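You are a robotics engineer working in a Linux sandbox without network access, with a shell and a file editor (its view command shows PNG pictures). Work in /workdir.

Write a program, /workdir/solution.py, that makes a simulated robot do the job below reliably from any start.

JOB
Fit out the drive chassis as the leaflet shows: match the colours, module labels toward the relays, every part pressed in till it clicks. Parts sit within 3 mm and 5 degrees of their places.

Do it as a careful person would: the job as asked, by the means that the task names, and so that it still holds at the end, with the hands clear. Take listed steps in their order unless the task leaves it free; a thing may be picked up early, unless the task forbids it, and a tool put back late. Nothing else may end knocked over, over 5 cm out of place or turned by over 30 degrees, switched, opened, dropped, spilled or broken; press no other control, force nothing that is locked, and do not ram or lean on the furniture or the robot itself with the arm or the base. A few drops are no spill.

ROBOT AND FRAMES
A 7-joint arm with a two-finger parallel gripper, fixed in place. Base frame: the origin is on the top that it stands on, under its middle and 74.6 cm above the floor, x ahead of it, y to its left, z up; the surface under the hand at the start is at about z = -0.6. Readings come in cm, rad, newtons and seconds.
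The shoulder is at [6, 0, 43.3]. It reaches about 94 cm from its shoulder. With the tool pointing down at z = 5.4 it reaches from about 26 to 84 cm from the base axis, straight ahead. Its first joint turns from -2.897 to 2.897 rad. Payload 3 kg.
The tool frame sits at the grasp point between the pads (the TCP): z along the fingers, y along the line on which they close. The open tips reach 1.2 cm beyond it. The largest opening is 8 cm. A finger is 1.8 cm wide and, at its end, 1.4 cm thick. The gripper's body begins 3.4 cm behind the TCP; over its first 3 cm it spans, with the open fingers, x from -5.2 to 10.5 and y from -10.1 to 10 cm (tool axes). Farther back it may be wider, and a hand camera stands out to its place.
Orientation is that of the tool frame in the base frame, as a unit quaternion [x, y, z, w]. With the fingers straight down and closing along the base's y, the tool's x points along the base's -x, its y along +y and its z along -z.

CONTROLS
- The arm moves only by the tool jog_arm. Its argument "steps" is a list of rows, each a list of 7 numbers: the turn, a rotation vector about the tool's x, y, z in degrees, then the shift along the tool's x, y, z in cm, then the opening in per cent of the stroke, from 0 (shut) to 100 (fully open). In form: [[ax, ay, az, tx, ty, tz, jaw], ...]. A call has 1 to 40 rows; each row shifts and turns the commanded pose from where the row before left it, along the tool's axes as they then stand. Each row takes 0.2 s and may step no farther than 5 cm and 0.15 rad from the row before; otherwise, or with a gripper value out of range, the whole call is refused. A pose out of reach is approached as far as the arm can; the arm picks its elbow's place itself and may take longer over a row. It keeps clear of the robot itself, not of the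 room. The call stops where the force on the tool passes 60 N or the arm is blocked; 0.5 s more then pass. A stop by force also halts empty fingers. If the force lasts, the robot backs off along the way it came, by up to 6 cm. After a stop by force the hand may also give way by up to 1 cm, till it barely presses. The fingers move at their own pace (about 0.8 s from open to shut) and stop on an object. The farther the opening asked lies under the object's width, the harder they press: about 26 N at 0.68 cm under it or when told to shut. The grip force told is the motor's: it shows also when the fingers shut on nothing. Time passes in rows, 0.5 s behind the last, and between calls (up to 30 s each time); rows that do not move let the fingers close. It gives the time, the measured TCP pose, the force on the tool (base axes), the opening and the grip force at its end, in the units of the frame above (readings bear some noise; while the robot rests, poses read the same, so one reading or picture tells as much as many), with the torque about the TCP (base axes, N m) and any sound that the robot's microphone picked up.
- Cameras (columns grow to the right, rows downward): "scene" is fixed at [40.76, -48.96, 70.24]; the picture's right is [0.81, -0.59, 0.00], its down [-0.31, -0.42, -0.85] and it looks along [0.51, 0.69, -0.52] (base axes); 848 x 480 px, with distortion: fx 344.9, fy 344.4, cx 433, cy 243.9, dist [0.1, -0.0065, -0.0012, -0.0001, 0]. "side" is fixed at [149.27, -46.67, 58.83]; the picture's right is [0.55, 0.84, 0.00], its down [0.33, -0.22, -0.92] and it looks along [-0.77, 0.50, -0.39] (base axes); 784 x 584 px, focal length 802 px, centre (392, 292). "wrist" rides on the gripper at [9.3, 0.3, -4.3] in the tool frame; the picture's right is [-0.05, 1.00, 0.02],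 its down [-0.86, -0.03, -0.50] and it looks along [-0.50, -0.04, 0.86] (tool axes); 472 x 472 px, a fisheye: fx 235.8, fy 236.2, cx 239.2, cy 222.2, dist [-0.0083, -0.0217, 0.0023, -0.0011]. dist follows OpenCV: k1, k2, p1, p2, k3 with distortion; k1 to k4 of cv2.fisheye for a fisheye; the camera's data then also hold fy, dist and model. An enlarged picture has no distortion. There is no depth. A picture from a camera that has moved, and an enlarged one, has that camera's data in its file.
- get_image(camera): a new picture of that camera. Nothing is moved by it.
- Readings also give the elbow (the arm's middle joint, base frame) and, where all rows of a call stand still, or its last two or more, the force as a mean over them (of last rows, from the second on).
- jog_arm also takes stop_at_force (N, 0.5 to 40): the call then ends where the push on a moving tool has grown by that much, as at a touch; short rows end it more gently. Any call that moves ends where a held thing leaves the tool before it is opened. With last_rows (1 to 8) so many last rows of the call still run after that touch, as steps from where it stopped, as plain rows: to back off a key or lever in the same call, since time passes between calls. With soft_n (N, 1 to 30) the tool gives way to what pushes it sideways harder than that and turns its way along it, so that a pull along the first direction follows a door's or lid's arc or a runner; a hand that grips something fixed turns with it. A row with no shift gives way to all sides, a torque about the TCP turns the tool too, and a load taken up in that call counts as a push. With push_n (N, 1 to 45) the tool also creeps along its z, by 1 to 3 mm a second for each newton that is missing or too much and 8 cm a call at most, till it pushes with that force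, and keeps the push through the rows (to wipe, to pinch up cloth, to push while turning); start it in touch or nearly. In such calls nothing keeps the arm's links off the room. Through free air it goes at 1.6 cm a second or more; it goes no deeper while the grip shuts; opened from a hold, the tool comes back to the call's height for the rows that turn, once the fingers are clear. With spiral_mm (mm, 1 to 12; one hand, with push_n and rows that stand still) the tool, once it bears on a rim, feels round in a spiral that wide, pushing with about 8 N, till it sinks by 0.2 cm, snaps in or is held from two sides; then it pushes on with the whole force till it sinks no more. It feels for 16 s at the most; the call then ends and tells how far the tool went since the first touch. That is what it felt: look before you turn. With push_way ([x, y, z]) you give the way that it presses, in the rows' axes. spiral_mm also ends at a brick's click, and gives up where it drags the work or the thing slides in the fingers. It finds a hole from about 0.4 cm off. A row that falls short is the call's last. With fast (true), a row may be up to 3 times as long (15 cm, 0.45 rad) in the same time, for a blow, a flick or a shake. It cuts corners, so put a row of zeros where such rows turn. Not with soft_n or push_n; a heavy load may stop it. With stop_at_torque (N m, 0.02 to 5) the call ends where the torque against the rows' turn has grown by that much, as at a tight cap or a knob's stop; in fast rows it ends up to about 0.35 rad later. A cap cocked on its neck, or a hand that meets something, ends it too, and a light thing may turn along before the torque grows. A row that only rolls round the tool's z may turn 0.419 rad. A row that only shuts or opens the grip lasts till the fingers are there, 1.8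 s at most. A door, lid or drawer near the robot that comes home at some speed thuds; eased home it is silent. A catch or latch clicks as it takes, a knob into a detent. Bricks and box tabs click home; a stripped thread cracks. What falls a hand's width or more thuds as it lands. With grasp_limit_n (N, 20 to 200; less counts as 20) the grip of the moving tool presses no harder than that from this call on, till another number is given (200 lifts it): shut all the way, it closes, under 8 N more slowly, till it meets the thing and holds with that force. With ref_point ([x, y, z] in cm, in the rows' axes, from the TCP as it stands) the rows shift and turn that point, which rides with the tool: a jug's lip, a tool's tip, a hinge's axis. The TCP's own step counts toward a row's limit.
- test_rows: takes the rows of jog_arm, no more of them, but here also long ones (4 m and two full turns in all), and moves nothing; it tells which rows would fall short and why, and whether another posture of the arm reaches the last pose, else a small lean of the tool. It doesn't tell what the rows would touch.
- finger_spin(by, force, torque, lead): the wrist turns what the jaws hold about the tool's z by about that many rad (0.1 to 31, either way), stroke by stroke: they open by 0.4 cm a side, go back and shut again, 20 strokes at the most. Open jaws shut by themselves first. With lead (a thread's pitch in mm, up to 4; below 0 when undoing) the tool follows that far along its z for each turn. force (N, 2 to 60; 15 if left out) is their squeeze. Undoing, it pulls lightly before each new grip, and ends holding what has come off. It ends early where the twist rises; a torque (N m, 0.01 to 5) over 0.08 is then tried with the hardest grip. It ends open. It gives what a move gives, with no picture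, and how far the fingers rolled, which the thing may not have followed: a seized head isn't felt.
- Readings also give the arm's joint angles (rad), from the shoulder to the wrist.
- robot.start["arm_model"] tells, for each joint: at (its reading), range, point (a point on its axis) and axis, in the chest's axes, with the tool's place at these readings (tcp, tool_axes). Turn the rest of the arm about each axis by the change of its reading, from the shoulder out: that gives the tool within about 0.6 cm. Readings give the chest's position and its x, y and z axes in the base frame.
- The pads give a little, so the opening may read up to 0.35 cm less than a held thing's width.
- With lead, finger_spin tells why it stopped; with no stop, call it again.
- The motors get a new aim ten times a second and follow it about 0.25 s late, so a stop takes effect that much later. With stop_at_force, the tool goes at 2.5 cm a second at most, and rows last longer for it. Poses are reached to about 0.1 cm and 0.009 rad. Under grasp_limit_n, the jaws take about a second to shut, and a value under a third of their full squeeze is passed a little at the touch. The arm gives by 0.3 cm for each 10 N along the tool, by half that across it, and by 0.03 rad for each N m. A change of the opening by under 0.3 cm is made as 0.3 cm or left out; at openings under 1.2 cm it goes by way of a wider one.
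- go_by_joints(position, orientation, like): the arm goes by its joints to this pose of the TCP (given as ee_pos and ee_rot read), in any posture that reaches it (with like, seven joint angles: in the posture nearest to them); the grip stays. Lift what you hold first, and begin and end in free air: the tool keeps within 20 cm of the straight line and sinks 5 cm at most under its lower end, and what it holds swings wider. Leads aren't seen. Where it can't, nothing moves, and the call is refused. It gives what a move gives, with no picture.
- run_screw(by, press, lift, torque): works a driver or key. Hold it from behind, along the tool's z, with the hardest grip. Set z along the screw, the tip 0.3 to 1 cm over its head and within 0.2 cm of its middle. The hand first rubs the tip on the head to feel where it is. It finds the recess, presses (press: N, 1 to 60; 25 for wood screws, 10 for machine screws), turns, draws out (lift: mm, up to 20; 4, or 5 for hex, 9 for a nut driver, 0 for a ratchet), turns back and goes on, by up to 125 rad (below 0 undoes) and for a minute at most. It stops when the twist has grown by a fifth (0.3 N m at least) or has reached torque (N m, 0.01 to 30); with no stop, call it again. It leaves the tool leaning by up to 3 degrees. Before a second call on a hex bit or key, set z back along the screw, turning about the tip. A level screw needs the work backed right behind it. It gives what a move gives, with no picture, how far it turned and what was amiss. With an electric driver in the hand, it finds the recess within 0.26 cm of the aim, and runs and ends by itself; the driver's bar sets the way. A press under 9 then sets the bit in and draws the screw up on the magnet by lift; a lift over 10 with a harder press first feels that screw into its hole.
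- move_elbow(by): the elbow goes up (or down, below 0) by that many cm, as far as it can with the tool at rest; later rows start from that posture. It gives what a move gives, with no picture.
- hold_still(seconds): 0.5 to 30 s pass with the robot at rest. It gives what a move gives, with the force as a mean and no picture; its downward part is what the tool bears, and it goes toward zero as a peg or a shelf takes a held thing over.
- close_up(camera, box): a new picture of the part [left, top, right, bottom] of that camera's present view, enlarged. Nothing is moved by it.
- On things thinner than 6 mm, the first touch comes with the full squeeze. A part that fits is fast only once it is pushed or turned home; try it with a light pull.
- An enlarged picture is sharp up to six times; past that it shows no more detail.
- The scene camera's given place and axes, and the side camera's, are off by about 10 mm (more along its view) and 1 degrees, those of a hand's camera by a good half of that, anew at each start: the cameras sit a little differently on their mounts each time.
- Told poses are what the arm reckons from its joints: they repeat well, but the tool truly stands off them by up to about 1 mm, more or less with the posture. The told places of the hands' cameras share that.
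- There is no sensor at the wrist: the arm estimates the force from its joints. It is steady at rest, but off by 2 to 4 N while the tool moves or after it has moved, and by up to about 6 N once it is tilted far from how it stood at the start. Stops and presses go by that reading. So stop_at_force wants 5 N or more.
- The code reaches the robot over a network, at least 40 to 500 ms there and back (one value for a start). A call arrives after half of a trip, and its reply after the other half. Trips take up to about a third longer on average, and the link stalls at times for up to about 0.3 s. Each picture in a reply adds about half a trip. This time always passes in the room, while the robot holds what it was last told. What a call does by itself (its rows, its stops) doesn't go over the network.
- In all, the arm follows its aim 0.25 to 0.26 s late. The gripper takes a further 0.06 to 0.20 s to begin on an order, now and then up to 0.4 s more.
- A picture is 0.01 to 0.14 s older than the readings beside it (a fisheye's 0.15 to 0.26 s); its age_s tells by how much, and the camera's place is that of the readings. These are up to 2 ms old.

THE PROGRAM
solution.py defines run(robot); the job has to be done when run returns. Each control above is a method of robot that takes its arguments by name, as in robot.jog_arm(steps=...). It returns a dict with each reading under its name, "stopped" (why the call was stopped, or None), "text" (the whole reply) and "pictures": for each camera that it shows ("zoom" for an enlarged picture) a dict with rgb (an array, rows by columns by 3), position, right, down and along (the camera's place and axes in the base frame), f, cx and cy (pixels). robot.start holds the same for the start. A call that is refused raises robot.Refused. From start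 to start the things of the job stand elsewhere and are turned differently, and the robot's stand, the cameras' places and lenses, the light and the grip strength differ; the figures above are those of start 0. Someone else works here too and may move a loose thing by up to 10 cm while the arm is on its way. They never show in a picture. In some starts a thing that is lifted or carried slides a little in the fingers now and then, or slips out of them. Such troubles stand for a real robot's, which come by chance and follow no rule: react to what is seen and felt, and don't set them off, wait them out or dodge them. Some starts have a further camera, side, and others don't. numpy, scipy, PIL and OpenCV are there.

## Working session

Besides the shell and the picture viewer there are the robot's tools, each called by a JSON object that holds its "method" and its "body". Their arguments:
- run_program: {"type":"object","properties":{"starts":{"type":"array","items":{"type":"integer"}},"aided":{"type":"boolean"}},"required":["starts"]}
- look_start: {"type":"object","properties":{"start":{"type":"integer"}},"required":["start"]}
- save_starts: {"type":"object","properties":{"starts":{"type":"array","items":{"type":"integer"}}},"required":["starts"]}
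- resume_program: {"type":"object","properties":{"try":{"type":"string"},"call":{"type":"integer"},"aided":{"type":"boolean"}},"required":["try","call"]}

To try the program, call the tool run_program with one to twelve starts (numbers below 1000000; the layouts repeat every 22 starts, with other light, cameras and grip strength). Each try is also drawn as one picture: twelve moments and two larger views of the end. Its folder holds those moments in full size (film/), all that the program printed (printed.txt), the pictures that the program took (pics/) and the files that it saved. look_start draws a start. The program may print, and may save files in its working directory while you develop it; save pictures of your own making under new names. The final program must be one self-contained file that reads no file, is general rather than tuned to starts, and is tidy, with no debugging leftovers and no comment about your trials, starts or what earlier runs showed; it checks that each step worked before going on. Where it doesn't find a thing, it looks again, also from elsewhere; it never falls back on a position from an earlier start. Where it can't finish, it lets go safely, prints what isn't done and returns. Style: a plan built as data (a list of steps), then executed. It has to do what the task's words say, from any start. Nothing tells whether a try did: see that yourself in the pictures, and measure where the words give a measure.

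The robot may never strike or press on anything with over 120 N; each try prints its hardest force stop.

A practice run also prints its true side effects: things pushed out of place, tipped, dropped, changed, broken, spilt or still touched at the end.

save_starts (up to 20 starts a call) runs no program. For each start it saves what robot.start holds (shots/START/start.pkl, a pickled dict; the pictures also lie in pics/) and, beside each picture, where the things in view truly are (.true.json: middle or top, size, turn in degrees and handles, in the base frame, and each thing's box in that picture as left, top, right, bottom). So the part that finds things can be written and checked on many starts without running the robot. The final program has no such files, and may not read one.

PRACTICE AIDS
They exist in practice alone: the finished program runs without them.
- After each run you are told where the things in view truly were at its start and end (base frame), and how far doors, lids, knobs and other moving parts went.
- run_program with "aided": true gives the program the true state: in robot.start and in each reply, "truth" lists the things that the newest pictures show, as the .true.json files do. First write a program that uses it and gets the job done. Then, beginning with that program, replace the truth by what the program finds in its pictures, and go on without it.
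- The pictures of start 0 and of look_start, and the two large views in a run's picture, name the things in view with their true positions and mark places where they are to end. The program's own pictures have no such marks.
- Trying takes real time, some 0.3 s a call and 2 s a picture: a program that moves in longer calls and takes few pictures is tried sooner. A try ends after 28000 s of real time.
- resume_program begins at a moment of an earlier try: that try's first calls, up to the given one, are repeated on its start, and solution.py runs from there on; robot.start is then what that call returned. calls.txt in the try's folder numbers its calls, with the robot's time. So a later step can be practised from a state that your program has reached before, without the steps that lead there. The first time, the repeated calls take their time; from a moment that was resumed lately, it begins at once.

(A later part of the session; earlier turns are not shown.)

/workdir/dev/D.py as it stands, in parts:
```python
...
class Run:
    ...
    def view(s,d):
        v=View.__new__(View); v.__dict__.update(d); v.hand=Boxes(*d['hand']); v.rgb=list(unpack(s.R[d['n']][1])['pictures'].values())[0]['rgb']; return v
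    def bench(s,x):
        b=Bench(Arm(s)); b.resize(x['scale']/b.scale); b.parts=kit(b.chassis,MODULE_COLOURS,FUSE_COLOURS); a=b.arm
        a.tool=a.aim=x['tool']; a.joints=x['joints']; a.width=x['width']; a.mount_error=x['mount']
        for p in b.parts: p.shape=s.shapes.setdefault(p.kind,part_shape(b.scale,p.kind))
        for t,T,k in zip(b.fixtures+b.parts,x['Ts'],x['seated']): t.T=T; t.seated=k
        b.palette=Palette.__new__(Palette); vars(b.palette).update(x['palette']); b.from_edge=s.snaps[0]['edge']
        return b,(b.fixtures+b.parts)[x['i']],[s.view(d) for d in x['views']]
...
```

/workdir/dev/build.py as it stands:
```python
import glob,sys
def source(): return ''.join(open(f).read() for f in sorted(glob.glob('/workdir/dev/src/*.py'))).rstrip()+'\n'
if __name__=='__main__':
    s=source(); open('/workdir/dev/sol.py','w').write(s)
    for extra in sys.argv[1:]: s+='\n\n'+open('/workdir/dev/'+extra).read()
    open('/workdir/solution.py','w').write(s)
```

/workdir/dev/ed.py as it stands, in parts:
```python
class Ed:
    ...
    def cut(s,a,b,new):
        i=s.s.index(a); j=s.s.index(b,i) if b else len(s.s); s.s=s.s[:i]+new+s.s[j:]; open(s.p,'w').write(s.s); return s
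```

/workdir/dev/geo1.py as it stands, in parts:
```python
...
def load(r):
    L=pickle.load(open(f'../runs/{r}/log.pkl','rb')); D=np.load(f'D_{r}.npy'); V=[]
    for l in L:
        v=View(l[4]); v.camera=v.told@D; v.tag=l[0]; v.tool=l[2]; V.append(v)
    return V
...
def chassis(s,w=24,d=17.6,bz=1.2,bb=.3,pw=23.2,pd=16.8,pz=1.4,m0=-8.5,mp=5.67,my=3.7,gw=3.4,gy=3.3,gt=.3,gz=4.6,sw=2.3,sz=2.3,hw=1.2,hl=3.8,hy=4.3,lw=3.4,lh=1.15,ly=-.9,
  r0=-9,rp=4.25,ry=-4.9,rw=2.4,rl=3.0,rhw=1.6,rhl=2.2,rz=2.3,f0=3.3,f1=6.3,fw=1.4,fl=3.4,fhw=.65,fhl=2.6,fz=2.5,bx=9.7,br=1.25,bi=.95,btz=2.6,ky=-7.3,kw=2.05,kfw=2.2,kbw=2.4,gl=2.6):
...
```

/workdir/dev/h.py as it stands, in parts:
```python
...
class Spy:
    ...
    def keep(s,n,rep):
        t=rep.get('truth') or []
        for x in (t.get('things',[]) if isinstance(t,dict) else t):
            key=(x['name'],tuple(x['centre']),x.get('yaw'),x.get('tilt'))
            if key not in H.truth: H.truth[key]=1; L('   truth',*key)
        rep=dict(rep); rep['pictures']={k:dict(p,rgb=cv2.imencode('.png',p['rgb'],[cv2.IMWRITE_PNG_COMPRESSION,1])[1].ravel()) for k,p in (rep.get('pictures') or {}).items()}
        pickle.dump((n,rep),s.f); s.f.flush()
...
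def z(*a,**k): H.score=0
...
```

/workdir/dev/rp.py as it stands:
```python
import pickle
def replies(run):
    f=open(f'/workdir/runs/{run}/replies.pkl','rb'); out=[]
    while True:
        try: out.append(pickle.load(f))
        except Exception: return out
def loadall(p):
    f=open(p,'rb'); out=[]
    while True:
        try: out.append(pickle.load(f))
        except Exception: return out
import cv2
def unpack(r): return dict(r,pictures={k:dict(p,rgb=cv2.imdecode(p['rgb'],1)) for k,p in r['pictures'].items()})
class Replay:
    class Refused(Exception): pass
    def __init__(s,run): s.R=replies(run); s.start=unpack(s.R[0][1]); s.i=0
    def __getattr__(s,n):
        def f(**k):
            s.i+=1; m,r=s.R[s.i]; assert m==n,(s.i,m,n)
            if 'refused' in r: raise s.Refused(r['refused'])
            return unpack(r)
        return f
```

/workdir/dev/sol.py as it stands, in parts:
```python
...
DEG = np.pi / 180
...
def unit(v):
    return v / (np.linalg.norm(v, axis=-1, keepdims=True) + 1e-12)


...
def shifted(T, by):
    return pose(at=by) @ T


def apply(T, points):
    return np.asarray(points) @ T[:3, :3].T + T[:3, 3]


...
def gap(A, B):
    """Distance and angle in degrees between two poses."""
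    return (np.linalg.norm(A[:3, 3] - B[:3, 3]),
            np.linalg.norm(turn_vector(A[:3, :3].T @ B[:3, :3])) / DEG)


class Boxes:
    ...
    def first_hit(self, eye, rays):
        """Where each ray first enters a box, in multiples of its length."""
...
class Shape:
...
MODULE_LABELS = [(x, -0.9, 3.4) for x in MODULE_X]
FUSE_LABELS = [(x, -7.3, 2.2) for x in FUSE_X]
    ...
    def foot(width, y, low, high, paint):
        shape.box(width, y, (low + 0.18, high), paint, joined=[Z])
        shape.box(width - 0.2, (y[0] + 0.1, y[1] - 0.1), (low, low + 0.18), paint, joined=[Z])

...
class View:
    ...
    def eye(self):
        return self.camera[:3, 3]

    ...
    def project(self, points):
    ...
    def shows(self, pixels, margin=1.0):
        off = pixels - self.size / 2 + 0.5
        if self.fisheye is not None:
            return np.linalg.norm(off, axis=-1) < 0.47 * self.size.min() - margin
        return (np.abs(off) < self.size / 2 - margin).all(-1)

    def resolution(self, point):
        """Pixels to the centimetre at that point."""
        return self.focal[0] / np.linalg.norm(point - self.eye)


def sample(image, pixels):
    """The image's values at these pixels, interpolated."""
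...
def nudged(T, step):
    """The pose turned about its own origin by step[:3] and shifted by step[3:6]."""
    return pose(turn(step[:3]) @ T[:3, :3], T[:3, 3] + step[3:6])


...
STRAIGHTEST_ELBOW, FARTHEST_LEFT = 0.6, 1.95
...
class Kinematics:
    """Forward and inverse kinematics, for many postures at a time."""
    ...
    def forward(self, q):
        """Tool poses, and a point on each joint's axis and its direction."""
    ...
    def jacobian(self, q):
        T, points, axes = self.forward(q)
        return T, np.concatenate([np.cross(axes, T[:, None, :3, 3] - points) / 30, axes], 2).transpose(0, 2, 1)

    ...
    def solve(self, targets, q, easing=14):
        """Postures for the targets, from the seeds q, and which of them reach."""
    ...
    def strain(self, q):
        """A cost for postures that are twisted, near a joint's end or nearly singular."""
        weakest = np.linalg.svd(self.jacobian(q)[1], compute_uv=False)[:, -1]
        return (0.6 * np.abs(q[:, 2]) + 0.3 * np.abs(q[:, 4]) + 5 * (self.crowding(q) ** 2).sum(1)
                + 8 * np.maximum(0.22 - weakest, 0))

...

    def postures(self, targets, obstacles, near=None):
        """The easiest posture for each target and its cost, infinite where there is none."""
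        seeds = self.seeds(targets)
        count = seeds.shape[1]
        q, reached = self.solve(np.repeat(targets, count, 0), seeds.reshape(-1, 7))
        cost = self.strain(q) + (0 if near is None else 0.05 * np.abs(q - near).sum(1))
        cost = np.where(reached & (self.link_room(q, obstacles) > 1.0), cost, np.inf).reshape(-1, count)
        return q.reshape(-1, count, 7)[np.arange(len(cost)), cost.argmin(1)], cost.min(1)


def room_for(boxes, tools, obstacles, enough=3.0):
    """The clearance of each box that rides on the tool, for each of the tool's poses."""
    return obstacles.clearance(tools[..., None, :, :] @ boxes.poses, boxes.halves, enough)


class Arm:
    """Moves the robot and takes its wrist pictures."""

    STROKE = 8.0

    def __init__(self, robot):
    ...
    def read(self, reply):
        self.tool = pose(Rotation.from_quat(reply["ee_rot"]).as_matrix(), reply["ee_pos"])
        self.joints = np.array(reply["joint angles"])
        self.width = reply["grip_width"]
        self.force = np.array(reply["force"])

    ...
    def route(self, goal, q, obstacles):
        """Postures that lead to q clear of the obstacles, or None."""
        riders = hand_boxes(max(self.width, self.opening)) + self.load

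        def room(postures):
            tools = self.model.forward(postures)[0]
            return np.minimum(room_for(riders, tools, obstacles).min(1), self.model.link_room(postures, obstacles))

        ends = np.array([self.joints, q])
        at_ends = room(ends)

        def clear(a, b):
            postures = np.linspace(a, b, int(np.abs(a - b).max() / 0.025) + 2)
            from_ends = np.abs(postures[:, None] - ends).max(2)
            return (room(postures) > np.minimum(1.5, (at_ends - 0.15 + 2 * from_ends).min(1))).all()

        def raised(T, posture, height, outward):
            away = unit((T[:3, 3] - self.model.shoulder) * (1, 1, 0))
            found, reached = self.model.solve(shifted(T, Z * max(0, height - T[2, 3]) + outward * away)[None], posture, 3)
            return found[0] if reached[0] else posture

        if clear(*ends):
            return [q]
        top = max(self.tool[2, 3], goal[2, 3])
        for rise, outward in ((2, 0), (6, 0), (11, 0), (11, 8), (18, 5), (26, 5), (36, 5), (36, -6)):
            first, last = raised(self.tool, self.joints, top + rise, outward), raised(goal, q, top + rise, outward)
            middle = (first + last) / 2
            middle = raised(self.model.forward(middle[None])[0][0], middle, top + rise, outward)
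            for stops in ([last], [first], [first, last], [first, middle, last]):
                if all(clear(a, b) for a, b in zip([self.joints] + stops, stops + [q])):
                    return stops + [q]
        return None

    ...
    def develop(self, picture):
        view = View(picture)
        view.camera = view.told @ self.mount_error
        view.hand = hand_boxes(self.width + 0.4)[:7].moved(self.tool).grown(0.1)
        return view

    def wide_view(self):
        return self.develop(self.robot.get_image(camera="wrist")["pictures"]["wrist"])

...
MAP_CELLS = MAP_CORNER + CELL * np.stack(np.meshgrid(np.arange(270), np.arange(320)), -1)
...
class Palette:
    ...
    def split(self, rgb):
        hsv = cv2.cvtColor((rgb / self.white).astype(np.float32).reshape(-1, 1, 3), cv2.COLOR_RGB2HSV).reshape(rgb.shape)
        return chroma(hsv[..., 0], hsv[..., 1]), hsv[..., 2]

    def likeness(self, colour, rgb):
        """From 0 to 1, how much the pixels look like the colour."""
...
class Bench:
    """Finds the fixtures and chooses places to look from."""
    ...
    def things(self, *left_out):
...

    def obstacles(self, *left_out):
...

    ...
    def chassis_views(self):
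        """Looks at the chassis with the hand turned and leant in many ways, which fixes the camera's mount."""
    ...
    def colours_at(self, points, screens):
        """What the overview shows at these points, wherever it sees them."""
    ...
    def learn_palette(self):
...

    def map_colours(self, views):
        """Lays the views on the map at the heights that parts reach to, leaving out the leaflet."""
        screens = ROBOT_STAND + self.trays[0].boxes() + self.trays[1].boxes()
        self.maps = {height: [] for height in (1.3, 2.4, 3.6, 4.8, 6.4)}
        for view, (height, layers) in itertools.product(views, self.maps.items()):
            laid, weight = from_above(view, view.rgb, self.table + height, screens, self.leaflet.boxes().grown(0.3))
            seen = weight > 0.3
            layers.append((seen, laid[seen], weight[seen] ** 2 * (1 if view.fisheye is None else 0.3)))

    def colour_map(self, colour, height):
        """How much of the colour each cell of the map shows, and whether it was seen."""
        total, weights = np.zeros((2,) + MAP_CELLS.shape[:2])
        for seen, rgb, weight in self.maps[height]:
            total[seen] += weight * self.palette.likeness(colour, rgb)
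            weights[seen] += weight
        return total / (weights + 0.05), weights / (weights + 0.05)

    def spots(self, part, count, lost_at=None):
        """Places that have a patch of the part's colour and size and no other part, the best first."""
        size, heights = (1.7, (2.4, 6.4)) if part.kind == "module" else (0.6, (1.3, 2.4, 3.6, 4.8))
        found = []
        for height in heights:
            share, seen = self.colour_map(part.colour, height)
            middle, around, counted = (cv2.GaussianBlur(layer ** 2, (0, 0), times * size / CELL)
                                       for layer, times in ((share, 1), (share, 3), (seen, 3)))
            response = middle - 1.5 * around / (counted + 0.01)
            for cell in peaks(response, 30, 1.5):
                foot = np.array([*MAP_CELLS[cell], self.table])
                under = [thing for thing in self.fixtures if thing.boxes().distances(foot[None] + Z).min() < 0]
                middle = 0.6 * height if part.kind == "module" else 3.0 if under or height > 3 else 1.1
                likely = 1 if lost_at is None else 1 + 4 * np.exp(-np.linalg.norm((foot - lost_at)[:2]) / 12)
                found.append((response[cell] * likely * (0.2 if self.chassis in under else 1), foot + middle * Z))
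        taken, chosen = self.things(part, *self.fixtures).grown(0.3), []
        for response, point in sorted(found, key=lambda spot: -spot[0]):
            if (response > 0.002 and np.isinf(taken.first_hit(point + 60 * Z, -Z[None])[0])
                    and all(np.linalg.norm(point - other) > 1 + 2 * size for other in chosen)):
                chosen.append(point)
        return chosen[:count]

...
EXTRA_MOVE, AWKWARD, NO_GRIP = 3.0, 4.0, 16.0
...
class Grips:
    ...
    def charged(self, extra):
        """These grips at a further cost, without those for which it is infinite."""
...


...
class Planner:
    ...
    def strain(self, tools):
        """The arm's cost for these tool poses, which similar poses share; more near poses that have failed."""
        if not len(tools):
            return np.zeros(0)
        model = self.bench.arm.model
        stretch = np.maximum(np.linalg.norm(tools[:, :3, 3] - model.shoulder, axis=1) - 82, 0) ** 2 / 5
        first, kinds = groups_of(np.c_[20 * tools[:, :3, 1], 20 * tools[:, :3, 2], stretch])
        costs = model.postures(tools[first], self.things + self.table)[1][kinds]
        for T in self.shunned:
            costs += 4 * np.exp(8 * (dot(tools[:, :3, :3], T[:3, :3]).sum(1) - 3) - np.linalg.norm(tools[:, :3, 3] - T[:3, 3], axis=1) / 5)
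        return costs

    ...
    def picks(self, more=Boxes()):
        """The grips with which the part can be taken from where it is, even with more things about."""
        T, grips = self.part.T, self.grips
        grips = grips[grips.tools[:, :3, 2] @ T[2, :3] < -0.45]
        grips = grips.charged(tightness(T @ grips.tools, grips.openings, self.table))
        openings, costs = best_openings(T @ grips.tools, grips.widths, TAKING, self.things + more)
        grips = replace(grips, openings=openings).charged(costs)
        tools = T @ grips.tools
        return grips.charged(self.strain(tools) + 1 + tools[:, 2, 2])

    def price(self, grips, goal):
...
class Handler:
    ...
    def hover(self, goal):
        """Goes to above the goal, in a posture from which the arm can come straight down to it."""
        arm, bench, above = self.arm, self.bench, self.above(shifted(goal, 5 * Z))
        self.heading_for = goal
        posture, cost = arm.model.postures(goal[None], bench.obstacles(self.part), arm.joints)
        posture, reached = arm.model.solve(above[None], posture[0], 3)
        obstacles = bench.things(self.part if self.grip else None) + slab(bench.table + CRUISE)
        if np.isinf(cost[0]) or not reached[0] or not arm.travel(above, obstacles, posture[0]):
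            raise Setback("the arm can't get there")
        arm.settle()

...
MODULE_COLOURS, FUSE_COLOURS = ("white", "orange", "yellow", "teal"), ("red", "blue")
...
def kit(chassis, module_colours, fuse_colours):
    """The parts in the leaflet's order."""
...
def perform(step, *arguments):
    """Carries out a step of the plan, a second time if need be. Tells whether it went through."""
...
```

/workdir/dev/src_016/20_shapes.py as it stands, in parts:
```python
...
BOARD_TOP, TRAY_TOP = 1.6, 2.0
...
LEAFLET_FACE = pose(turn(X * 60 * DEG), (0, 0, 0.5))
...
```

View /workdir/pics/m1.png

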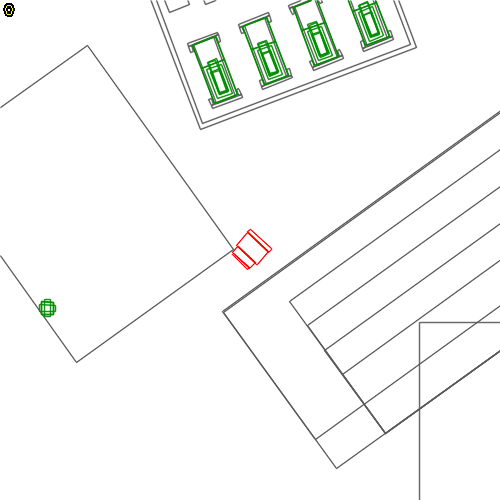

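```bash
cd /workdir/dev && export OMP_NUM_THREADS=1 OPENBLAS_NUM_THREADS=1 && cat > a9.py <<'E'
from D import *
import glob,re
carries=[]
for f in sorted(glob.glob('sets/*.pkl')):
    nm=f[5:-4]; r=Run(f); K=Kinematics(r.start); prev=None; cur=None
    for n,(m,rep) in enumerate(r.R):
        if 'joint angles' not in rep: continue
        q=np.array(rep['joint angles'])
        if m=='go_by_joints' and prev['grip_width']>.3 and prev['finger_force']>10:
            T=K.forward(np.linspace(prev['joint angles'],q,7))[0]
            if cur is None: cur=dict(run=nm,n=n,q=[np.array(prev['joint angles'])],t=prev['clock']); carries.append(cur)
            cur['q'].append(q); cur['dt']=rep['clock']-cur['t']; cur['lost']=bool(rep['stopped'])
            if rep['stopped']: print(nm,n,'tip along the leg',np.degrees(np.arcsin(T[:,2,1])).round().astype(int),'%.1fs'%(rep['clock']-prev['clock']))
        else: cur=None
        prev=rep
pickle.dump(carries,open('carries.pkl','wb'))
tips=[np.degrees(np.arcsin(max(np.abs(K.forward(np.linspace(a,b,9))[0][:,2,1]).max() for a,b in zip(c['q'],c['q'][1:])))) for c in carries]
print(len(tips),np.histogram(tips,[0,5,10,20,30,45,60,90])[0],'mean time',np.mean([c['dt'] for c in carries]))
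E
python3 a9.py
```

```text
015_start116 193 tip along the leg [0 0 0 0 0 0 0] 1.8s
015_start116 860 tip along the leg [0 0 0 0 0 0 0] 1.1s
015_start116 994 tip along the leg [ 0 -1 -1 -1 -1  0  0] 1.8s
015_start117 319 tip along the leg [ 0  5 10 14 17 20 22] 1.9s
015_start117 518 tip along the leg [ 0  2  4  6  7  9 10] 1.5s
015_start117 694 tip along the leg [ 0  2  4  7  9 11 14] 1.7s
016_start134 634 tip along the leg [0 0 0 0 0 0 0] 2.2s
016_start137 366 tip along the leg [0 0 0 0 0 0 0] 1.5s
016_start137 538 tip along the leg [0 0 0 0 0 0 0] 1.5s
016_start137 705 tip along the leg [-1 -1 -1 -1 -1 -1 -1] 1.8s
016_start142 458 tip along the leg [21 24 25 23 18 10  0] 3.0s
016_start142 1822 tip along the leg [27 32 36 40 42 43 42] 2.5s
016_start153 281 tip along the leg [0 0 0 0 0 0 0] 1.3s
017_start143 534 tip along the leg [0 0 0 0 0 0 0] 1.7s
017_start145 923 tip along the leg [0 0 0 0 0 0 0] 1.4s
017_start145 1118 tip along the leg [ 0  7 14 19 24 28 31] 2.1s
017_start149 197 tip along the leg [35 35 34 34 33 33 32] 1.4s
017_start150 612 tip along the leg [0 0 0 0 0 0 0] 1.4s
017_start150 1128 tip along the leg [0 0 1 1 1 1 2] 1.4s
634 [427  10  12  16 105  64   0] mean time 5.298738170347004
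```

```bash
cd /workdir/dev && export OMP_NUM_THREADS=1 OPENBLAS_NUM_THREADS=1 && cp -r src src_017 && cat ed.py && cat > a10.py <<'E'
from D import *
r=Run('sets/017_start146.pkl'); K=Kinematics(r.start); C=pickle.load(open('carries.pkl','rb'))
def lev_full(q):
    T=K.forward(q[None])[0][0]; y=T[:3,1]
    return K.solve(nudged(T,np.r_[unit(np.cross(y,Z))*-np.arcsin(y[2]),0*Z])[None],q,0)[0][0]
def lev_min(q):
    at=K.forward(q[None])[0][0,:3,3]
    for _ in range(8):
        (T,),(J,)=K.jacobian(q[None])
        J=np.r_[J[:3],[np.cross(T[:3,1],Z)@J[3:]]]
        q=np.clip(q+J.T@np.linalg.solve(J@J.T+3e-3*np.eye(4),np.r_[(at-T[:3,3])/30,-T[2,1]]),K.low+.1,K.high-.1)
    return q
def tip(a,b): return np.abs(K.forward(np.linspace(a,b,9))[0][:,2,1]).max()
def way(a,b,f,d=3):
    if d==0 or tip(a,b)<.12: return [b]
    m=f((a+b)/2); return way(a,m,f,d-1)+way(m,b,f,d-1)
for f in (lev_full,lev_min):
    out=[]
    for c in C:
        Q=np.array(c['q']); ok=np.flatnonzero(np.abs(K.forward(Q)[0][:,2,1])<.05)
        for i,j in zip(ok,ok[1:]):
            a,b=Q[i],Q[j]
            if tip(a,b)>.12:
                w=np.array([a]+way(a,b,f)); z=np.concatenate([K.forward(np.linspace(u,v,5))[0][:,2,2] for u,v in zip(w,w[1:])])
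                out.append((np.degrees(np.arcsin(tip(a,b))),np.degrees(np.arcsin(max(tip(u,v) for u,v in zip(w,w[1:])))),len(w)-1,np.abs(np.diff(w,axis=0)).max(1).sum()/np.abs(a-b).max(),np.degrees(np.arccos(-z.max())),np.abs(a-b).max()))
    print(f.__name__,len(out)); print(np.percentile(out,[10,50,90,97,100],axis=0).round(1))
print(K.low,K.high)
E
python3 a10.py
```

```text
class Ed:
    def __init__(s,p): import glob; s.p=glob.glob('/workdir/dev/src/'+p+'*')[0] if p[0].isdigit() else p; s.s=open(s.p).read()
    def r(s,a,b): assert s.s.count(a)==1,(s.s.count(a),a); s.s=s.s.replace(a,b); open(s.p,'w').write(s.s); return s
    def cut(s,a,b,new):
        i=s.s.index(a); j=s.s.index(b,i) if b else len(s.s); s.s=s.s[:i]+new+s.s[j:]; open(s.p,'w').write(s.s); return s
lev_full 196
[[23.   3.1  3.   1.  45.6  1.7]
 [42.4  4.   4.   1.2 59.8  2.6]
 [45.4  6.   5.   1.3 60.2  3.6]
 [46.2  6.6  6.   1.4 60.4  4. ]
 [50.7  6.8  6.   1.6 60.5  4.2]]
lev_min 196
[[23.   3.2  3.   1.  45.6  1.7]
 [42.4  5.2  4.   1.2 59.8  2.6]
 [45.4  6.5  4.   1.4 60.2  3.6]
 [46.2  6.7  5.   1.5 60.4  4. ]
 [50.7  6.9  6.   1.6 60.5  4.2]]
[-2.862 -1.728 -2.862  0.105 -2.862 -0.576 -3.648] [2.862 1.728 2.862 3.037 2.862 3.124 2.077]
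```

```bash
cd /workdir/dev && export OMP_NUM_THREADS=1 OPENBLAS_NUM_THREADS=1 && cat > e1.py <<'E'
from ed import Ed
a=Ed('40')
a.r('''    def postures(self, targets, obstacles, near=None):
        """The easiest posture for each target and its cost, infinite where there is none."""
        seeds = self.seeds(targets)
        count = seeds.shape[1]
        q, reached = self.solve(np.repeat(targets, count, 0), seeds.reshape(-1, 7))
''','''    def postures(self, targets, obstacles, near=None, lift=0.0):
        """The easiest posture for each target from which the tool can rise by lift, and its cost: infinite if none."""
        seeds = self.seeds(targets)
        count = seeds.shape[1]
        targets = np.repeat(targets, count, 0)
        q, reached = self.solve(targets, seeds.reshape(-1, 7))
        if lift and reached.any():
            reached[reached.copy()] = self.solve(shifted(targets[reached], lift * Z), q[reached], 3)[1]
''')
a.r('''cost.argmin(1)], cost.min(1)

''','''cost.argmin(1)], cost.min(1)

    def level_way(self, a, b, splits=3):
        """Postures that lead from a to b with the line on which the fingers close kept nearly level."""
        tools = self.forward(np.linspace(a, b, 9))[0]
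        slopes = np.arcsin(tools[:, 2, 1].clip(-1, 1))
        if splits == 0 or np.abs(slopes).max() < np.abs(slopes[::8]).max() + 7 * DEG:
            return [b]
        level = nudged(tools[4], np.r_[slopes[4] * unit(np.cross(Z, tools[4, :3, 1])), 0 * Z])
        middle = self.solve(level[None], (a + b) / 2, 0)[0][0]
        return self.level_way(a, middle, splits - 1) + self.level_way(middle, b, splits - 1)

''')
a.r('''        """Postures that lead to q clear of the obstacles, or None."""''','''        """Postures that lead to q clear of the obstacles, or None.

        A part is carried level: should it come loose, it then drops clear instead of wedging and shooting out.
        """''')
a.r('''        def raised(T, posture''','''        def by_way_of(*stops):
            legs = zip((self.joints, *stops), (*stops, q))
            stops = [posture for a, b in legs for posture in (self.model.level_way(a, b) if self.holding else [b])]
            return stops if all(clear(a, b) for a, b in zip([self.joints] + stops, stops)) else None

        def raised(T, posture''')
a.r('''        if clear(*ends):
            return [q]
''','''        if way := by_way_of():
            return way
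''')
a.r('''                if all(clear(a, b) for a, b in zip([self.joints] + stops, stops + [q])):
                    return stops + [q]
''','''                if way := by_way_of(*stops):
                    return way
''')
h=Ed('85')
h.r("bench.obstacles(self.part), arm.joints)","bench.obstacles(self.part), arm.joints, (above - goal)[2, 3])")
p=Ed('80')
p.r("self.things + self.table)[1][kinds]","self.things + self.table, lift=10)[1][kinds]")
p.r('''        return grips.charged(self.strain(tools) + 1 + tools[:, 2, 2])
''','''        grips = grips.charged(self.strain(tools) + 1 + tools[:, 2, 2])
        return grips[grips.costs < NO_GRIP]
''')
s=Ed('70')
s.r('''    def map_colours(self, views):
        """Lays the views on the map at the heights that parts reach to, leaving out the leaflet."""
''','''    def novelty(self, view, points, rgb):
        """From 0.4 to 1, how much the view's colours at these points differ from the first picture from that place."""
        first = min(self.overview, key=lambda other: gap(other.camera, view.camera)[0] + np.abs(other.centre - view.centre).sum() / 100)
        if first is view or gap(first.camera, view.camera)[0] > 1 or not len(points):
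            return 1.0
        change = np.log(rgb + 20.0) - np.log(sample(first.rgb, first.project(points)) + 20.0)
        return np.clip(5 * np.abs(change - np.median(change, 0)).max(1), 0.4, 1)

    def map_colours(self, views):
        """Lays the views on the map at the heights that parts reach to, leaving out the leaflet."""
''')
s.r('''            layers.append((seen, laid[seen], weight[seen] ** 2 * (1 if view.fisheye is None else 0.3)))
''','''            novelty = self.novelty(view, np.insert(MAP_CELLS[seen], 2, self.table + height, 1), laid[seen])
            layers.append((seen, laid[seen], weight[seen] ** 2 * (1 if view.fisheye is None else 0.3), novelty))
''')
s.r('''        for seen, rgb, weight in self.maps[height]:
            total[seen] += weight * self.palette''','''        for seen, rgb, weight, novelty in self.maps[height]:
            total[seen] += weight * novelty * self.palette''')
s.r('''                found.append((response[cell] * likely * (0.2 if self.chassis in under else 1), foot + middle * Z))
''','''                likely *= 0.2 if self.chassis in under else 1 if self.from_edge[cell] else 0.3
                if np.arctan2(foot[1], foot[0] - self.arm.model.shoulder[0]) < FARTHEST_LEFT:
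                    found.append((response[cell] * likely, foot + middle * Z))
''')
E
python3 e1.py && python3 build.py h.py && cat S.py | head -20 && cat > a11.py <<'E'
from D import *
import re
from multiprocessing import Pool
def views_of(r,b,lo,count):
    out=[]
    for m,rep in r.R[lo:]:
        if 'ee_pos' in rep: b.arm.read(rep)
        if rep.get('pictures'): out.append(b.arm.develop(list(unpack(rep)['pictures'].values())[0]))
        if len(out)==count: return out
def one(nm):
    r=Run(nm); wide=[n for n,(m,_) in enumerate(r.R) if m=='get_image']; starts=[n for i,n in enumerate(wide) if i and n-wide[i-1]>14]
    txt=''
    for n in starts:
        cnt=0
        for u,v in zip(wide[wide.index(n):],wide[wide.index(n)+1:]+[10**9]):
            cnt+=1
            if v-u>14: break
        if cnt<7: continue
        b,p,_=r.bench(r.at(n)); lost=None if p.T is None else p.T[:3,3]; p.T=None
        tr=[np.array(x['centre']) for _,rep in r.R[n:u+3] for x in (lambda t:t.get('things',[]) if isinstance(t,dict) else t)(rep.get('truth') or []) if (p.kind=='relay' and 'relay' in x['name']) or (p.kind in x['name'] and p.colour in x['name'])]
        if not tr or lost is None: continue
        first=views_of(r,b,1,24); new=views_of(r,b,n-2,3*cnt); txt+=f'{nm} {n} {p.name}'
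        for b.overview in (new,first):
            t=time.time(); b.map_colours(new); sp=b.spots(p,8,lost)
            txt+=' | '+''.join('X' if min(np.linalg.norm((s-t_)[:2]) for t_ in tr)<3 else '.' for s in sp)+' %.0fs'%(time.time()-t)
        txt+='\n'
    print(txt,end='',flush=True)
Pool(2).map(one,sys.argv[1:],1)
E
timeout 560 python3 a11.py 017_start149 017_start150 017_start145 017_start143 017_start152 016_start137 016_start153 015_start116 015_start117 017_start146
```

```text
import build
open('/workdir/dev/sol.py','w').write(build.source())
from sol import *
import sol, pickle, time, glob, sys
from mont import montage
np.set_printoptions(precision=3,suppress=True,linewidth=200)
def draw(view,items,screens=Boxes(),up=1,col=(255,0,255)):
    im=cv2.resize(view.rgb[...,::-1].copy(),None,fx=up,fy=up,interpolation=cv2.INTER_CUBIC)
    for shape,T in items:
        m=match_edges(shape,T,view,screens,0.05)
        for u in (view.project(apply(T,m.points))+.5)*up-.5: cv2.circle(im,(int(u[0]*16),int(u[1]*16)),14,col,-1,cv2.LINE_AA,4)
    return im

def load_views(recs):
    vs=[]
    for d in recs:
        v=View.__new__(View); v.__dict__.update(d)
        if v.rgb.ndim<3: v.rgb=cv2.imdecode(v.rgb,1)
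        h=hand_boxes(d['width']).moved(d['tool']); v.hand=Boxes(h.poses[:7],h.halves[:7]).grown(0.1); vs.append(v)
    return vs
017_start149 214 white module | ........ 2s | .X...... 3s
017_start149 1651 orange module | ..... 2s | ....... 2s
017_start150 628 white plug | X....... 2s | X....... 2s
017_start150 1143 red fuse | XX.. 2s | XX. 2s
017_start150 1259 red fuse | X.XX 2s | XXX. 2s
017_start143 547 orange plug | X....... 2s | X....... 2s
017_start145 723 relay K1 | XX...... 2s | X....... 3s
017_start145 936 relay K3 | XX...... 2s | XX....X. 2s
017_start145 1131 red fuse | .. 2s | ... 2s
016_start153 294 orange module | X....... 2s | X..... 2s
016_start137 552 orange plug | X....... 2s | X....... 2s
016_start137 928 relay K3 | .XX..... 2s | .X...... 2s
016_start137 1070 red fuse | X. 2s | X. 2s
016_start137 1279 blue fuse | X....... 2s | X....... 2s
015_start116 205 white module | X....... 2s | X....... 2s
015_start116 1072 red fuse | X. 2s | X 2s
015_start117 195 white module | X....... 2s | X....... 3s
015_start117 331 orange module | X....... 4s | X....... 5s
015_start117 459 orange module | X....... 2s | X..... 2s
015_start117 530 orange module | X....... 2s | X..... 2s
015_start117 707 white plug | X....... 2s | XX...... 2s
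```

```bash
cd /workdir/dev && export OMP_NUM_THREADS=1 OPENBLAS_NUM_THREADS=1 && sed -n 23,47p src/20_shapes.py && cat > a12.py <<'E'
from D import *
from multiprocessing import Pool
def head(p,n):
    f=open(p,'rb'); return [pickle.load(f) for _ in range(n)]
def one(nm):
    r=Run.__new__(Run); r.R=head(f'/workdir/runs/{nm}/replies.pkl',125); r.snaps=head(f'/workdir/runs/{nm}/snaps.pkl',1); r.start=unpack(r.R[0][1]); r.shapes={}
    f=open(f'/workdir/runs/{nm}/snaps.pkl','rb')
    while (x:=pickle.load(f))['label']!='plan': pass
    b,p,_=r.bench(x); vs=[]
    for m,rep in r.R[1:]:
        if 'ee_pos' in rep: b.arm.read(rep)
        if rep.get('pictures'): vs.append(b.arm.develop(list(unpack(rep)['pictures'].values())[0]))
    def rect(T,xs,ys,z,views):
        P=apply(T,np.stack(np.meshgrid(xs,ys,[z]),-1)[:,:,0].reshape(-1,3)); c=P.mean(0); Q=P[::97]
        v=max(views,key=lambda v:(v.shows(v.project(Q))&(v.hand.first_hit(v.eye,Q-v.eye)>1)).mean()**4*v.resolution(c)*(unit(v.eye-c)@T[:3,2])**3)
        return sample(v.rgb,v.project(P)).reshape(len(ys),len(xs),3).astype(np.uint8)
    ch=rect(b.chassis.T,np.arange(-11,11,.08)*b.scale,np.r_[np.arange(0,-1.8,-.08),np.arange(-6.5,-8.1,-.08)]*b.scale,BOARD_TOP*b.scale,vs[24:32])
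    lf=rect(b.leaflet.T@LEAFLET_FACE,np.arange(-21,21,.13),np.arange(30,0,-.13),0,vs[:24])
    pickle.dump(((r.R[:1],[r.snaps[0],x]),[dict(v.__dict__,rgb=cv2.imencode('.jpg',v.rgb,[1,97])[1],hand=(v.hand.poses,v.hand.halves)) for v in vs[24:32]]),open(f'/tmp/lab_{nm}.pkl','wb'))
    return ch,lf
names=sorted({d[-3:]:d.split('/')[-1] for d in sorted(glob.glob('/workdir/runs/01[567]*'))}.values())
out=Pool(2).map(one,names,1); print(len(out))
chs=[np.pad(c,((3,3),(3,3),(0,0))) for c,_ in out]; chs+=[0*chs[0]]*(-len(chs)%4)
cv2.imwrite('/workdir/pics/m1.png',np.vstack([np.hstack(chs[i:i+4]) for i in range(0,len(chs),4)])[...,::-1])
ls=[l for _,l in out]; pickle.dump(ls,open('/tmp/leaflets.pkl','wb'))
cv2.imwrite('/workdir/pics/m2.png',np.vstack([np.hstack(ls[i:i+4]) for i in range(6,22,4)])[...,::-1])
E
python3 a12.py
```

```text
def chassis_shape(scale):
    shape = Shape(scale, 0.4)
    shape.solid(24, 17.6, (0, 1.4))
    shape.box(23, 16.6, (1.4, BOARD_TOP), joined=[-Z])
    for x, y, width in LABELS:
        shape.patch(span(x, width), span(y, 1.12), level(BOARD_TOP))
    for x in MODULE_X:
        shape.box(span(x, 2.2), span(MODULE_Y, 6.56), (BOARD_TOP, 2.6), joined=[-Z, Y, -Y])
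        shape.patch(span(x, 1.26), span(MODULE_Y + MODULE_FOOT_Y, 3.84), level(2.6))
        for end in (-1, 1):
            lip, wall, back = MODULE_Y + end * np.array([2.6, 3.28, 3.6])
            shape.box(span(x, 3.32), (wall, back), (BOARD_TOP, 4.55), joined=[-Z, Z, -end * Y])
            for side in (-1, 1):
                shape.box(span(x + side * 1.51, 0.3), (lip, wall), (BOARD_TOP, 4.55),
                          joined=[-Z, Z, end * Y, -side * X])
    sockets = [(x, 2.4, 3.0, 1.66, 2.26, 2.48) for x in RELAY_X] + [(x, 1.4, 3.4, 0.65, 2.65, 2.68) for x in FUSE_X]
    for x, width, length, hole_width, hole_length, top in sockets:
        shape.box(span(x, width), span(FRONT_Y, length), (BOARD_TOP, top), joined=[-Z])
        shape.patch(span(x, hole_width), span(FRONT_Y, hole_length), level(top))
    shape.solid(span(BATTERY_X, 2.2), span(FRONT_Y, 2.2), (BOARD_TOP, 2.72))
    for radius in (0.91, 1.23):
        shape.ring(BATTERY_X, FRONT_Y, 2.72, radius)
    return shape.done()


22
```

View /workdir/pics/m1.png

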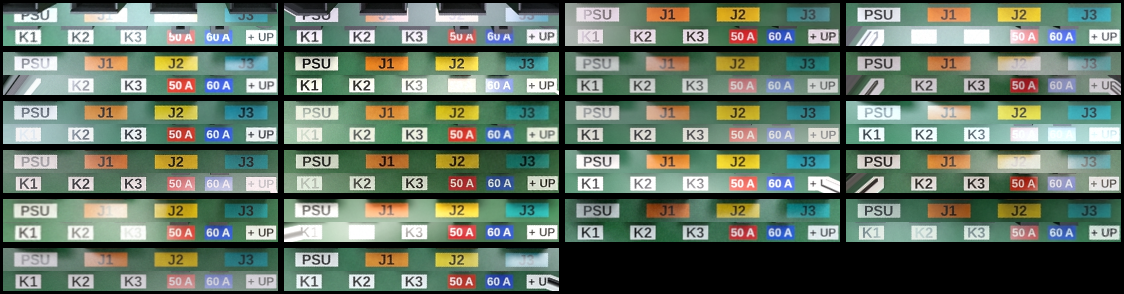

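View /workdir/pics/m2.png

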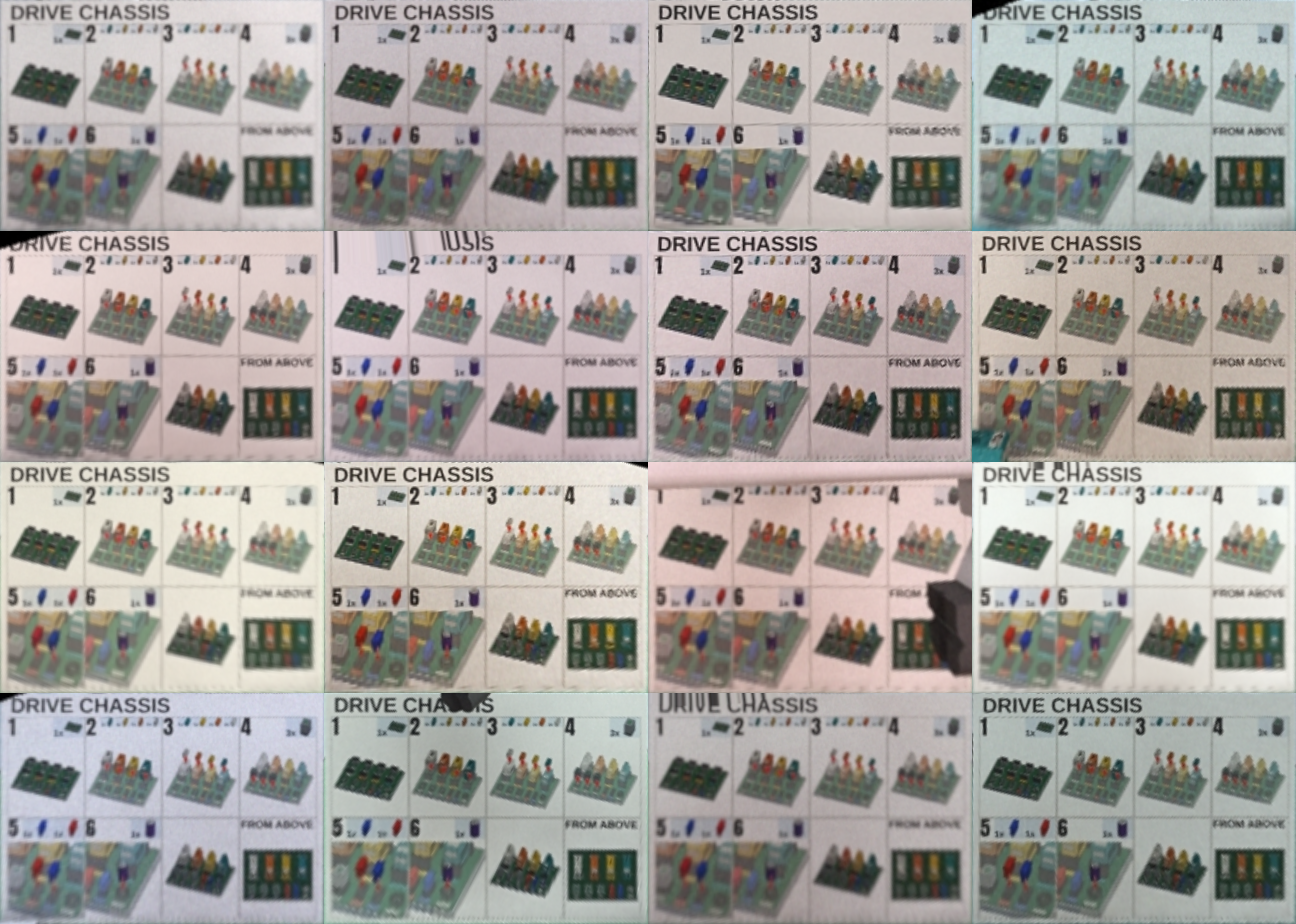

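```bash
cd /workdir/dev && export OMP_NUM_THREADS=1 OPENBLAS_NUM_THREADS=1 && cat > e2.py <<'E'
from ed import Ed
s=Ed('70')
s.r('''    def novelty(self''','''    def read_labels(self, labels, colours):
        """The colours in the order in which these labels on the chassis show them."""
        rows = [np.linspace((x - 0.4 * width, y, BOARD_TOP), (x + 0.4 * width, y, BOARD_TOP)) for x, y, width in labels]
        seen = [self.colours_at(apply(self.chassis.T, self.scale * row), self.things()) for row in rows]
        return max(itertools.permutations(colours), key=lambda order: sum(
            self.palette.likeness(colour, rgb).sum() / (len(rgb) + 1) for colour, rgb in zip(order, seen)))

    def novelty(self''')
s.r('''        self.learn_palette()
        self.map_colours''','''        self.map_colours''')
s.r('''self.chassis_views()):
                return
''','''self.chassis_views()):
                return self.learn_palette()
''')
j=Ed('90')
j.cut('def run(robot):',None,'''def plan_for(parts):
    """The job's steps. Parts that are in already are passed over in the second round of fitting."""
    clearing = [(clear_away, part) for part in parts[1:]]
    fitting = [(fit, part) for part in parts]
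    return [(Bench.find_parts,), *clearing, *fitting, (review,), *fitting, (withdraw,)]


def run(robot):
    bench = Bench(Arm(robot))
    if not perform(Bench.find_fixtures, bench):
        print("Not done: no part is fitted.")
        return
    bench.parts = kit(bench.chassis, bench.read_labels(MODULE_LABELS, MODULE_COLOURS),
                      bench.read_labels(FUSE_LABELS, FUSE_COLOURS))
    for step, *arguments in plan_for(bench.parts):
        perform(step, bench, *arguments)
    missing = [part.name for part in bench.parts if not part.seated]
    print("Not done: " + ", ".join(missing) if missing else "All parts are in.")
''')
E
python3 e2.py && python3 build.py h.py && cat > a13.py <<'E'
from D import *
from multiprocessing import Pool
def head(p,n):
    f=open(p,'rb'); return [pickle.load(f) for _ in range(n)]
def one(nm):
    r=Run.__new__(Run); r.R=head(f'/workdir/runs/{nm}/replies.pkl',90); r.snaps=pickle.load(open(f'/tmp/lab_{nm}.pkl','rb'))[0][1]; r.start=unpack(r.R[0][1]); r.shapes={}
    b,p,_=r.bench(r.snaps[1]); vs=[]; b.parts=[]
    for m,rep in r.R[1:]:
        if 'ee_pos' in rep: b.arm.read(rep)
        if rep.get('pictures'): vs.append(b.arm.develop(list(unpack(rep)['pictures'].values())[0]))
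    b.overview=vs[:24]; out=nm[-3:]
    for labels,cols in ((MODULE_LABELS,MODULE_COLOURS),(FUSE_LABELS,FUSE_COLOURS)):
        rows = [np.linspace((x - 0.4 * width, y, BOARD_TOP), (x + 0.4 * width, y, BOARD_TOP)) for x, y, width in labels]
        seen = [b.colours_at(apply(b.chassis.T, b.scale * row), b.things()) for row in rows]
        sc=[sum(b.palette.likeness(c,g).mean() for c,g in zip(o,seen)) for o in itertools.permutations(cols)]
        out+=' %s%.2f'%('' if b.read_labels(labels,cols[::-1])==cols else 'WRONG',sc[0]-max(sc[1:]))
    return out
print(' | '.join(Pool(2).map(one,[f[9:-4] for f in sorted(glob.glob('/tmp/lab_*'))],1)))
E
python3 a13.py; timeout 400 python3 t10.py 017_start143 017_start151 017_start144 017_start153 | sed 's/ S[0-9]* |/|/g'
```

```text
111 1.44 0.36 | 116 1.26 0.23 | 117 1.30 0.71 | 119 1.24 0.47 | 132 1.23 0.36 | 134 1.15 0.51 | 136 1.78 0.62 | 137 0.92 0.55 | 140 1.45 0.42 | 147 1.78 0.82 | 135 1.48 0.45 | 142 1.46 0.44 | 143 1.18 0.35 | 144 1.34 0.44 | 145 1.69 0.42 | 146 0.79 0.34 | 148 1.36 0.62 | 149 1.93 0.52 | 150 1.31 0.64 | 151 1.70 0.84 | 152 1.45 0.48 | 153 1.33 0.59
017_start143 |M|M|M|M y+44/-45>stand:7|P lie:14 U:7|P lie:14 U:7|P lie:14 U:7|P U:8|R DRAG4 U:8|R|R DRAG3 U:13|F y+3/+3!>lie:20 y+48/-37>slot:11|F LOOSE4 DRAG4 lie:17 y+48/-37>slot:11|B S2  30
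017_start151 (relay K3 z+2/+0>lie:16 )|M LOOSE9 x+6/+22>S4 |M|M U:7|M|P lie:17 U:9|P lie:16 U:9|P|P lie:15 U:9|R|R DRAG7 lie:14 U:8|R U:8|F y-25/+60>slot:12|F lie:18 y-25/+60>slot:11|B S3  33
017_start153 (red fuse LOOSE4 )(red fuse DRAG4 )|M|M lie:12 U:6|M U:7|M|P z+28/+30!>lie:24 U:7|P lie:14 U:7|P|P y+14/+15>lie:14 U:7|R|R|R|F lie:19 y-40/+45>slot:12|F DRAG9 y+10/+10>lie:19 y-40/+45>slot:12|B S3  29multiprocessing.pool.RemoteTraceback: 
"""
Traceback (most recent call last):
  File "/workdir/dev/t10.py", line 23, in one
    if Planner(b,p).in_the_way(): out+=f'({p.name} {step(b,p,False)})'
       ~~~~~~~~~~~~~~~~~~~~~~~^^
  File "/workdir/dev/sol.py", line 1812, in in_the_way
    return self.rests_on(self.bench.chassis) or (room_for(part.shape.solids, part.T, planned, 10.0).min() < 10
           ~~~~~~~~~~~~~^^^^^^^^^^^^^^^^^^^^
  File "/workdir/dev/sol.py", line 1740, in rests_on
    return room_for(self.part.shape.solids, shifted(self.part.T, -0.6 * Z), thing.boxes()).min() < -0.1
                                            ~~~~~~~^^^^^^^^^^^^^^^^^^^^^^^
  File "/workdir/dev/sol.py", line 51, in shifted
    return pose(at=by) @ T
           ~~~~~~~~~~~~^~~
ValueError: matmul: Input operand 1 does not have enough dimensions (has 0, gufunc core with signature (n?,k),(k,m?)->(n?,m?) requires 1)
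"""

The above exception was the direct cause of the following exception:

Traceback (most recent call last):
  File "/workdir/dev/t10.py", line 32, in <module>
    if __name__=='__main__': Pool(2).map(one,sys.argv[1:],1)
                             ~~~~~~~~~~~^^^^^^^^^^^^^^^^^^^^
ValueError: matmul: Input operand 1 does not have enough dimensions (has 0, gufunc core with signature (n?,k),(k,m?)->(n?,m?) requires 1)
```

```bash
cd /workdir/dev && W=120 ./lg 017_start144 60 215 "hol 0|truth| \. go_" | grep INSPECT; echo; for d in ../runs/01[67]*; do awk '/PLAN|DRAG/{exit} /INSPECT.*None/{printf "%s %s %s; ", substr(FILENAME,9,12),$3,$4}' $d/log.txt; done
```

```text
[81] INSPECT orange module [61. 39. 1.07] 0.96 [61.24 39.26 0.93] up[ 1. 0. -0.]
[87] INSPECT yellow module [61. 18. 3.47] 0.99 [61.74 18.52 3.73] up[ 0. -0. 1.]
[97] INSPECT teal module [38. 18. 3.47] 0.66 None
[103] INSPECT teal module [38.5 59.5 1.07] 0.14 None
[109] INSPECT teal module [11. 55. 3.47] 0.18 None
[115] INSPECT teal module [ 8.5 60. 1.07] 0.04 None
[125] INSPECT orange plug [28. 79. 0.73] 0.86 [27.74 79.63 0.39] up[ 1. -0.02 -0. ]
[131] INSPECT yellow plug [23. 63. 2.63] 0.97 [22.94 62.9 2.13] up[0.02 0.01 1. ]
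[137] INSPECT teal plug [39. 60.5 0.73] 0.91 [38.47 60.39 0.44] up[ 1. -0. -0.01]
[143] INSPECT red fuse [13.5 62.5 2.63] 0.9 [14.04 62.37 2.17] up[ 0. -0. 1.]
[149] INSPECT blue fuse [-1.5 51. 0.73] 0.95 [-1.27 51.06 0.14] up[ 1. -0.01 0.08]
[155] INSPECT battery [11.5 64. 2.63] 0.89 [11.32 64.39 3.26] up[ 0.01 -0. 1. ]
[161] INSPECT white module [51.5 13.5 3.47] 0.91 [50.88 13.26 3.75] up[-0. 0. 1.]
[171] INSPECT relay K1 [40. 71. 0.73] 0.23 None
[177] INSPECT relay K1 [18.5 47. 2.63] 0.88 [18.07 46.96 0.72] up[ 1. 0.01 -0.03]
[185] INSPECT relay K2 [40. 71. 0.73] 0.28 None
[191] INSPECT relay K2 [17.5 72.5 2.63] 0.87 [17.09 72.93 0.74] up[ 1. 0.03 -0.01]
[198] INSPECT relay K3 [40. 71. 0.73] 0.29 None
[207] INSPECT relay K3 [30.5 53.5 0.73] 0.9 [30.8 53.82 0.73] up[ 1. -0. -0.02]
[213] INSPECT white plug [40.5 71.5 0.73] 0.9 [40.1 71.61 0.48] up[ 1. -0.01 -0. ]

016_start132 relay K1; 016_start132 relay K2; 016_start132 relay K3; 016_start132 relay K3; 016_start134 relay K1; 016_start134 relay K2; 016_start134 relay K3; 016_start135 relay K1; 016_start135 relay K2; 016_start135 relay K3; 016_start136 relay K1; 016_start136 relay K2; 016_start136 relay K3; 016_start137 relay K1; 016_start137 relay K2; 016_start137 relay K3; 016_start140 relay K2; 016_start140 relay K3; 016_start142 orange module; 016_start142 orange module; 016_start142 relay K1; 016_start142 relay K1; 016_start142 relay K2; 016_start142 relay K2; 016_start142 relay K3; 016_start142 relay K3; 016_start142 relay K3; 016_start142 relay K3; 016_start144 teal module; 016_start144 teal module; 016_start144 teal module; 016_start144 teal module; 016_start144 relay K1; 016_start144 relay K2; 016_start144 relay K3; 016_start146 relay K1; 016_start146 relay K2; 016_start146 relay K3; 016_start147 relay K2; 016_start147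 relay K3; 016_start151 blue fuse; 016_start151 relay K1; 016_start151 relay K2; 016_start151 relay K3; 016_start153 relay K2; 016_start153 relay K3; 017_start135 relay K1; 017_start135 relay K2; 017_start135 relay K3; 017_start142 orange module; 017_start142 orange module; 017_start142 orange module; 017_start142 relay K1; 017_start142 relay K2; 017_start142 relay K3; 017_start143 relay K1; 017_start143 relay K2; 017_start143 relay K3; 017_start144 teal module; 017_start144 teal module; 017_start144 teal module; 017_start144 teal module; 017_start144 relay K1; 017_start144 relay K2; 017_start144 relay K3; 017_start145 relay K3; 017_start146 relay K1; 017_start146 relay K2; 017_start146 relay K3; 017_start148 relay K1; 017_start148 relay K1; 017_start148 relay K2; 017_start148 relay K2; 017_start148 relay K3; 017_start148 relay K3; 017_start149 relay K1; 017_start149 relay K2; 017_start149 relay K3; 017_start150 relay K1; 017_start150 relay K2; 017_start150 relay K2; 017_start150 relay K3; 017_start150 relay K3; 017_start151 blue fuse; 017_start151 relay K1; 017_start151 relay K2; 017_start151 relay K3; 017_start152 relay K1; 017_start152 relay K2; 017_start152 relay K3; 017_start152 relay K3; 017_start153 relay K1; 017_start153 relay K2; 017_start153 relay K3; 
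```

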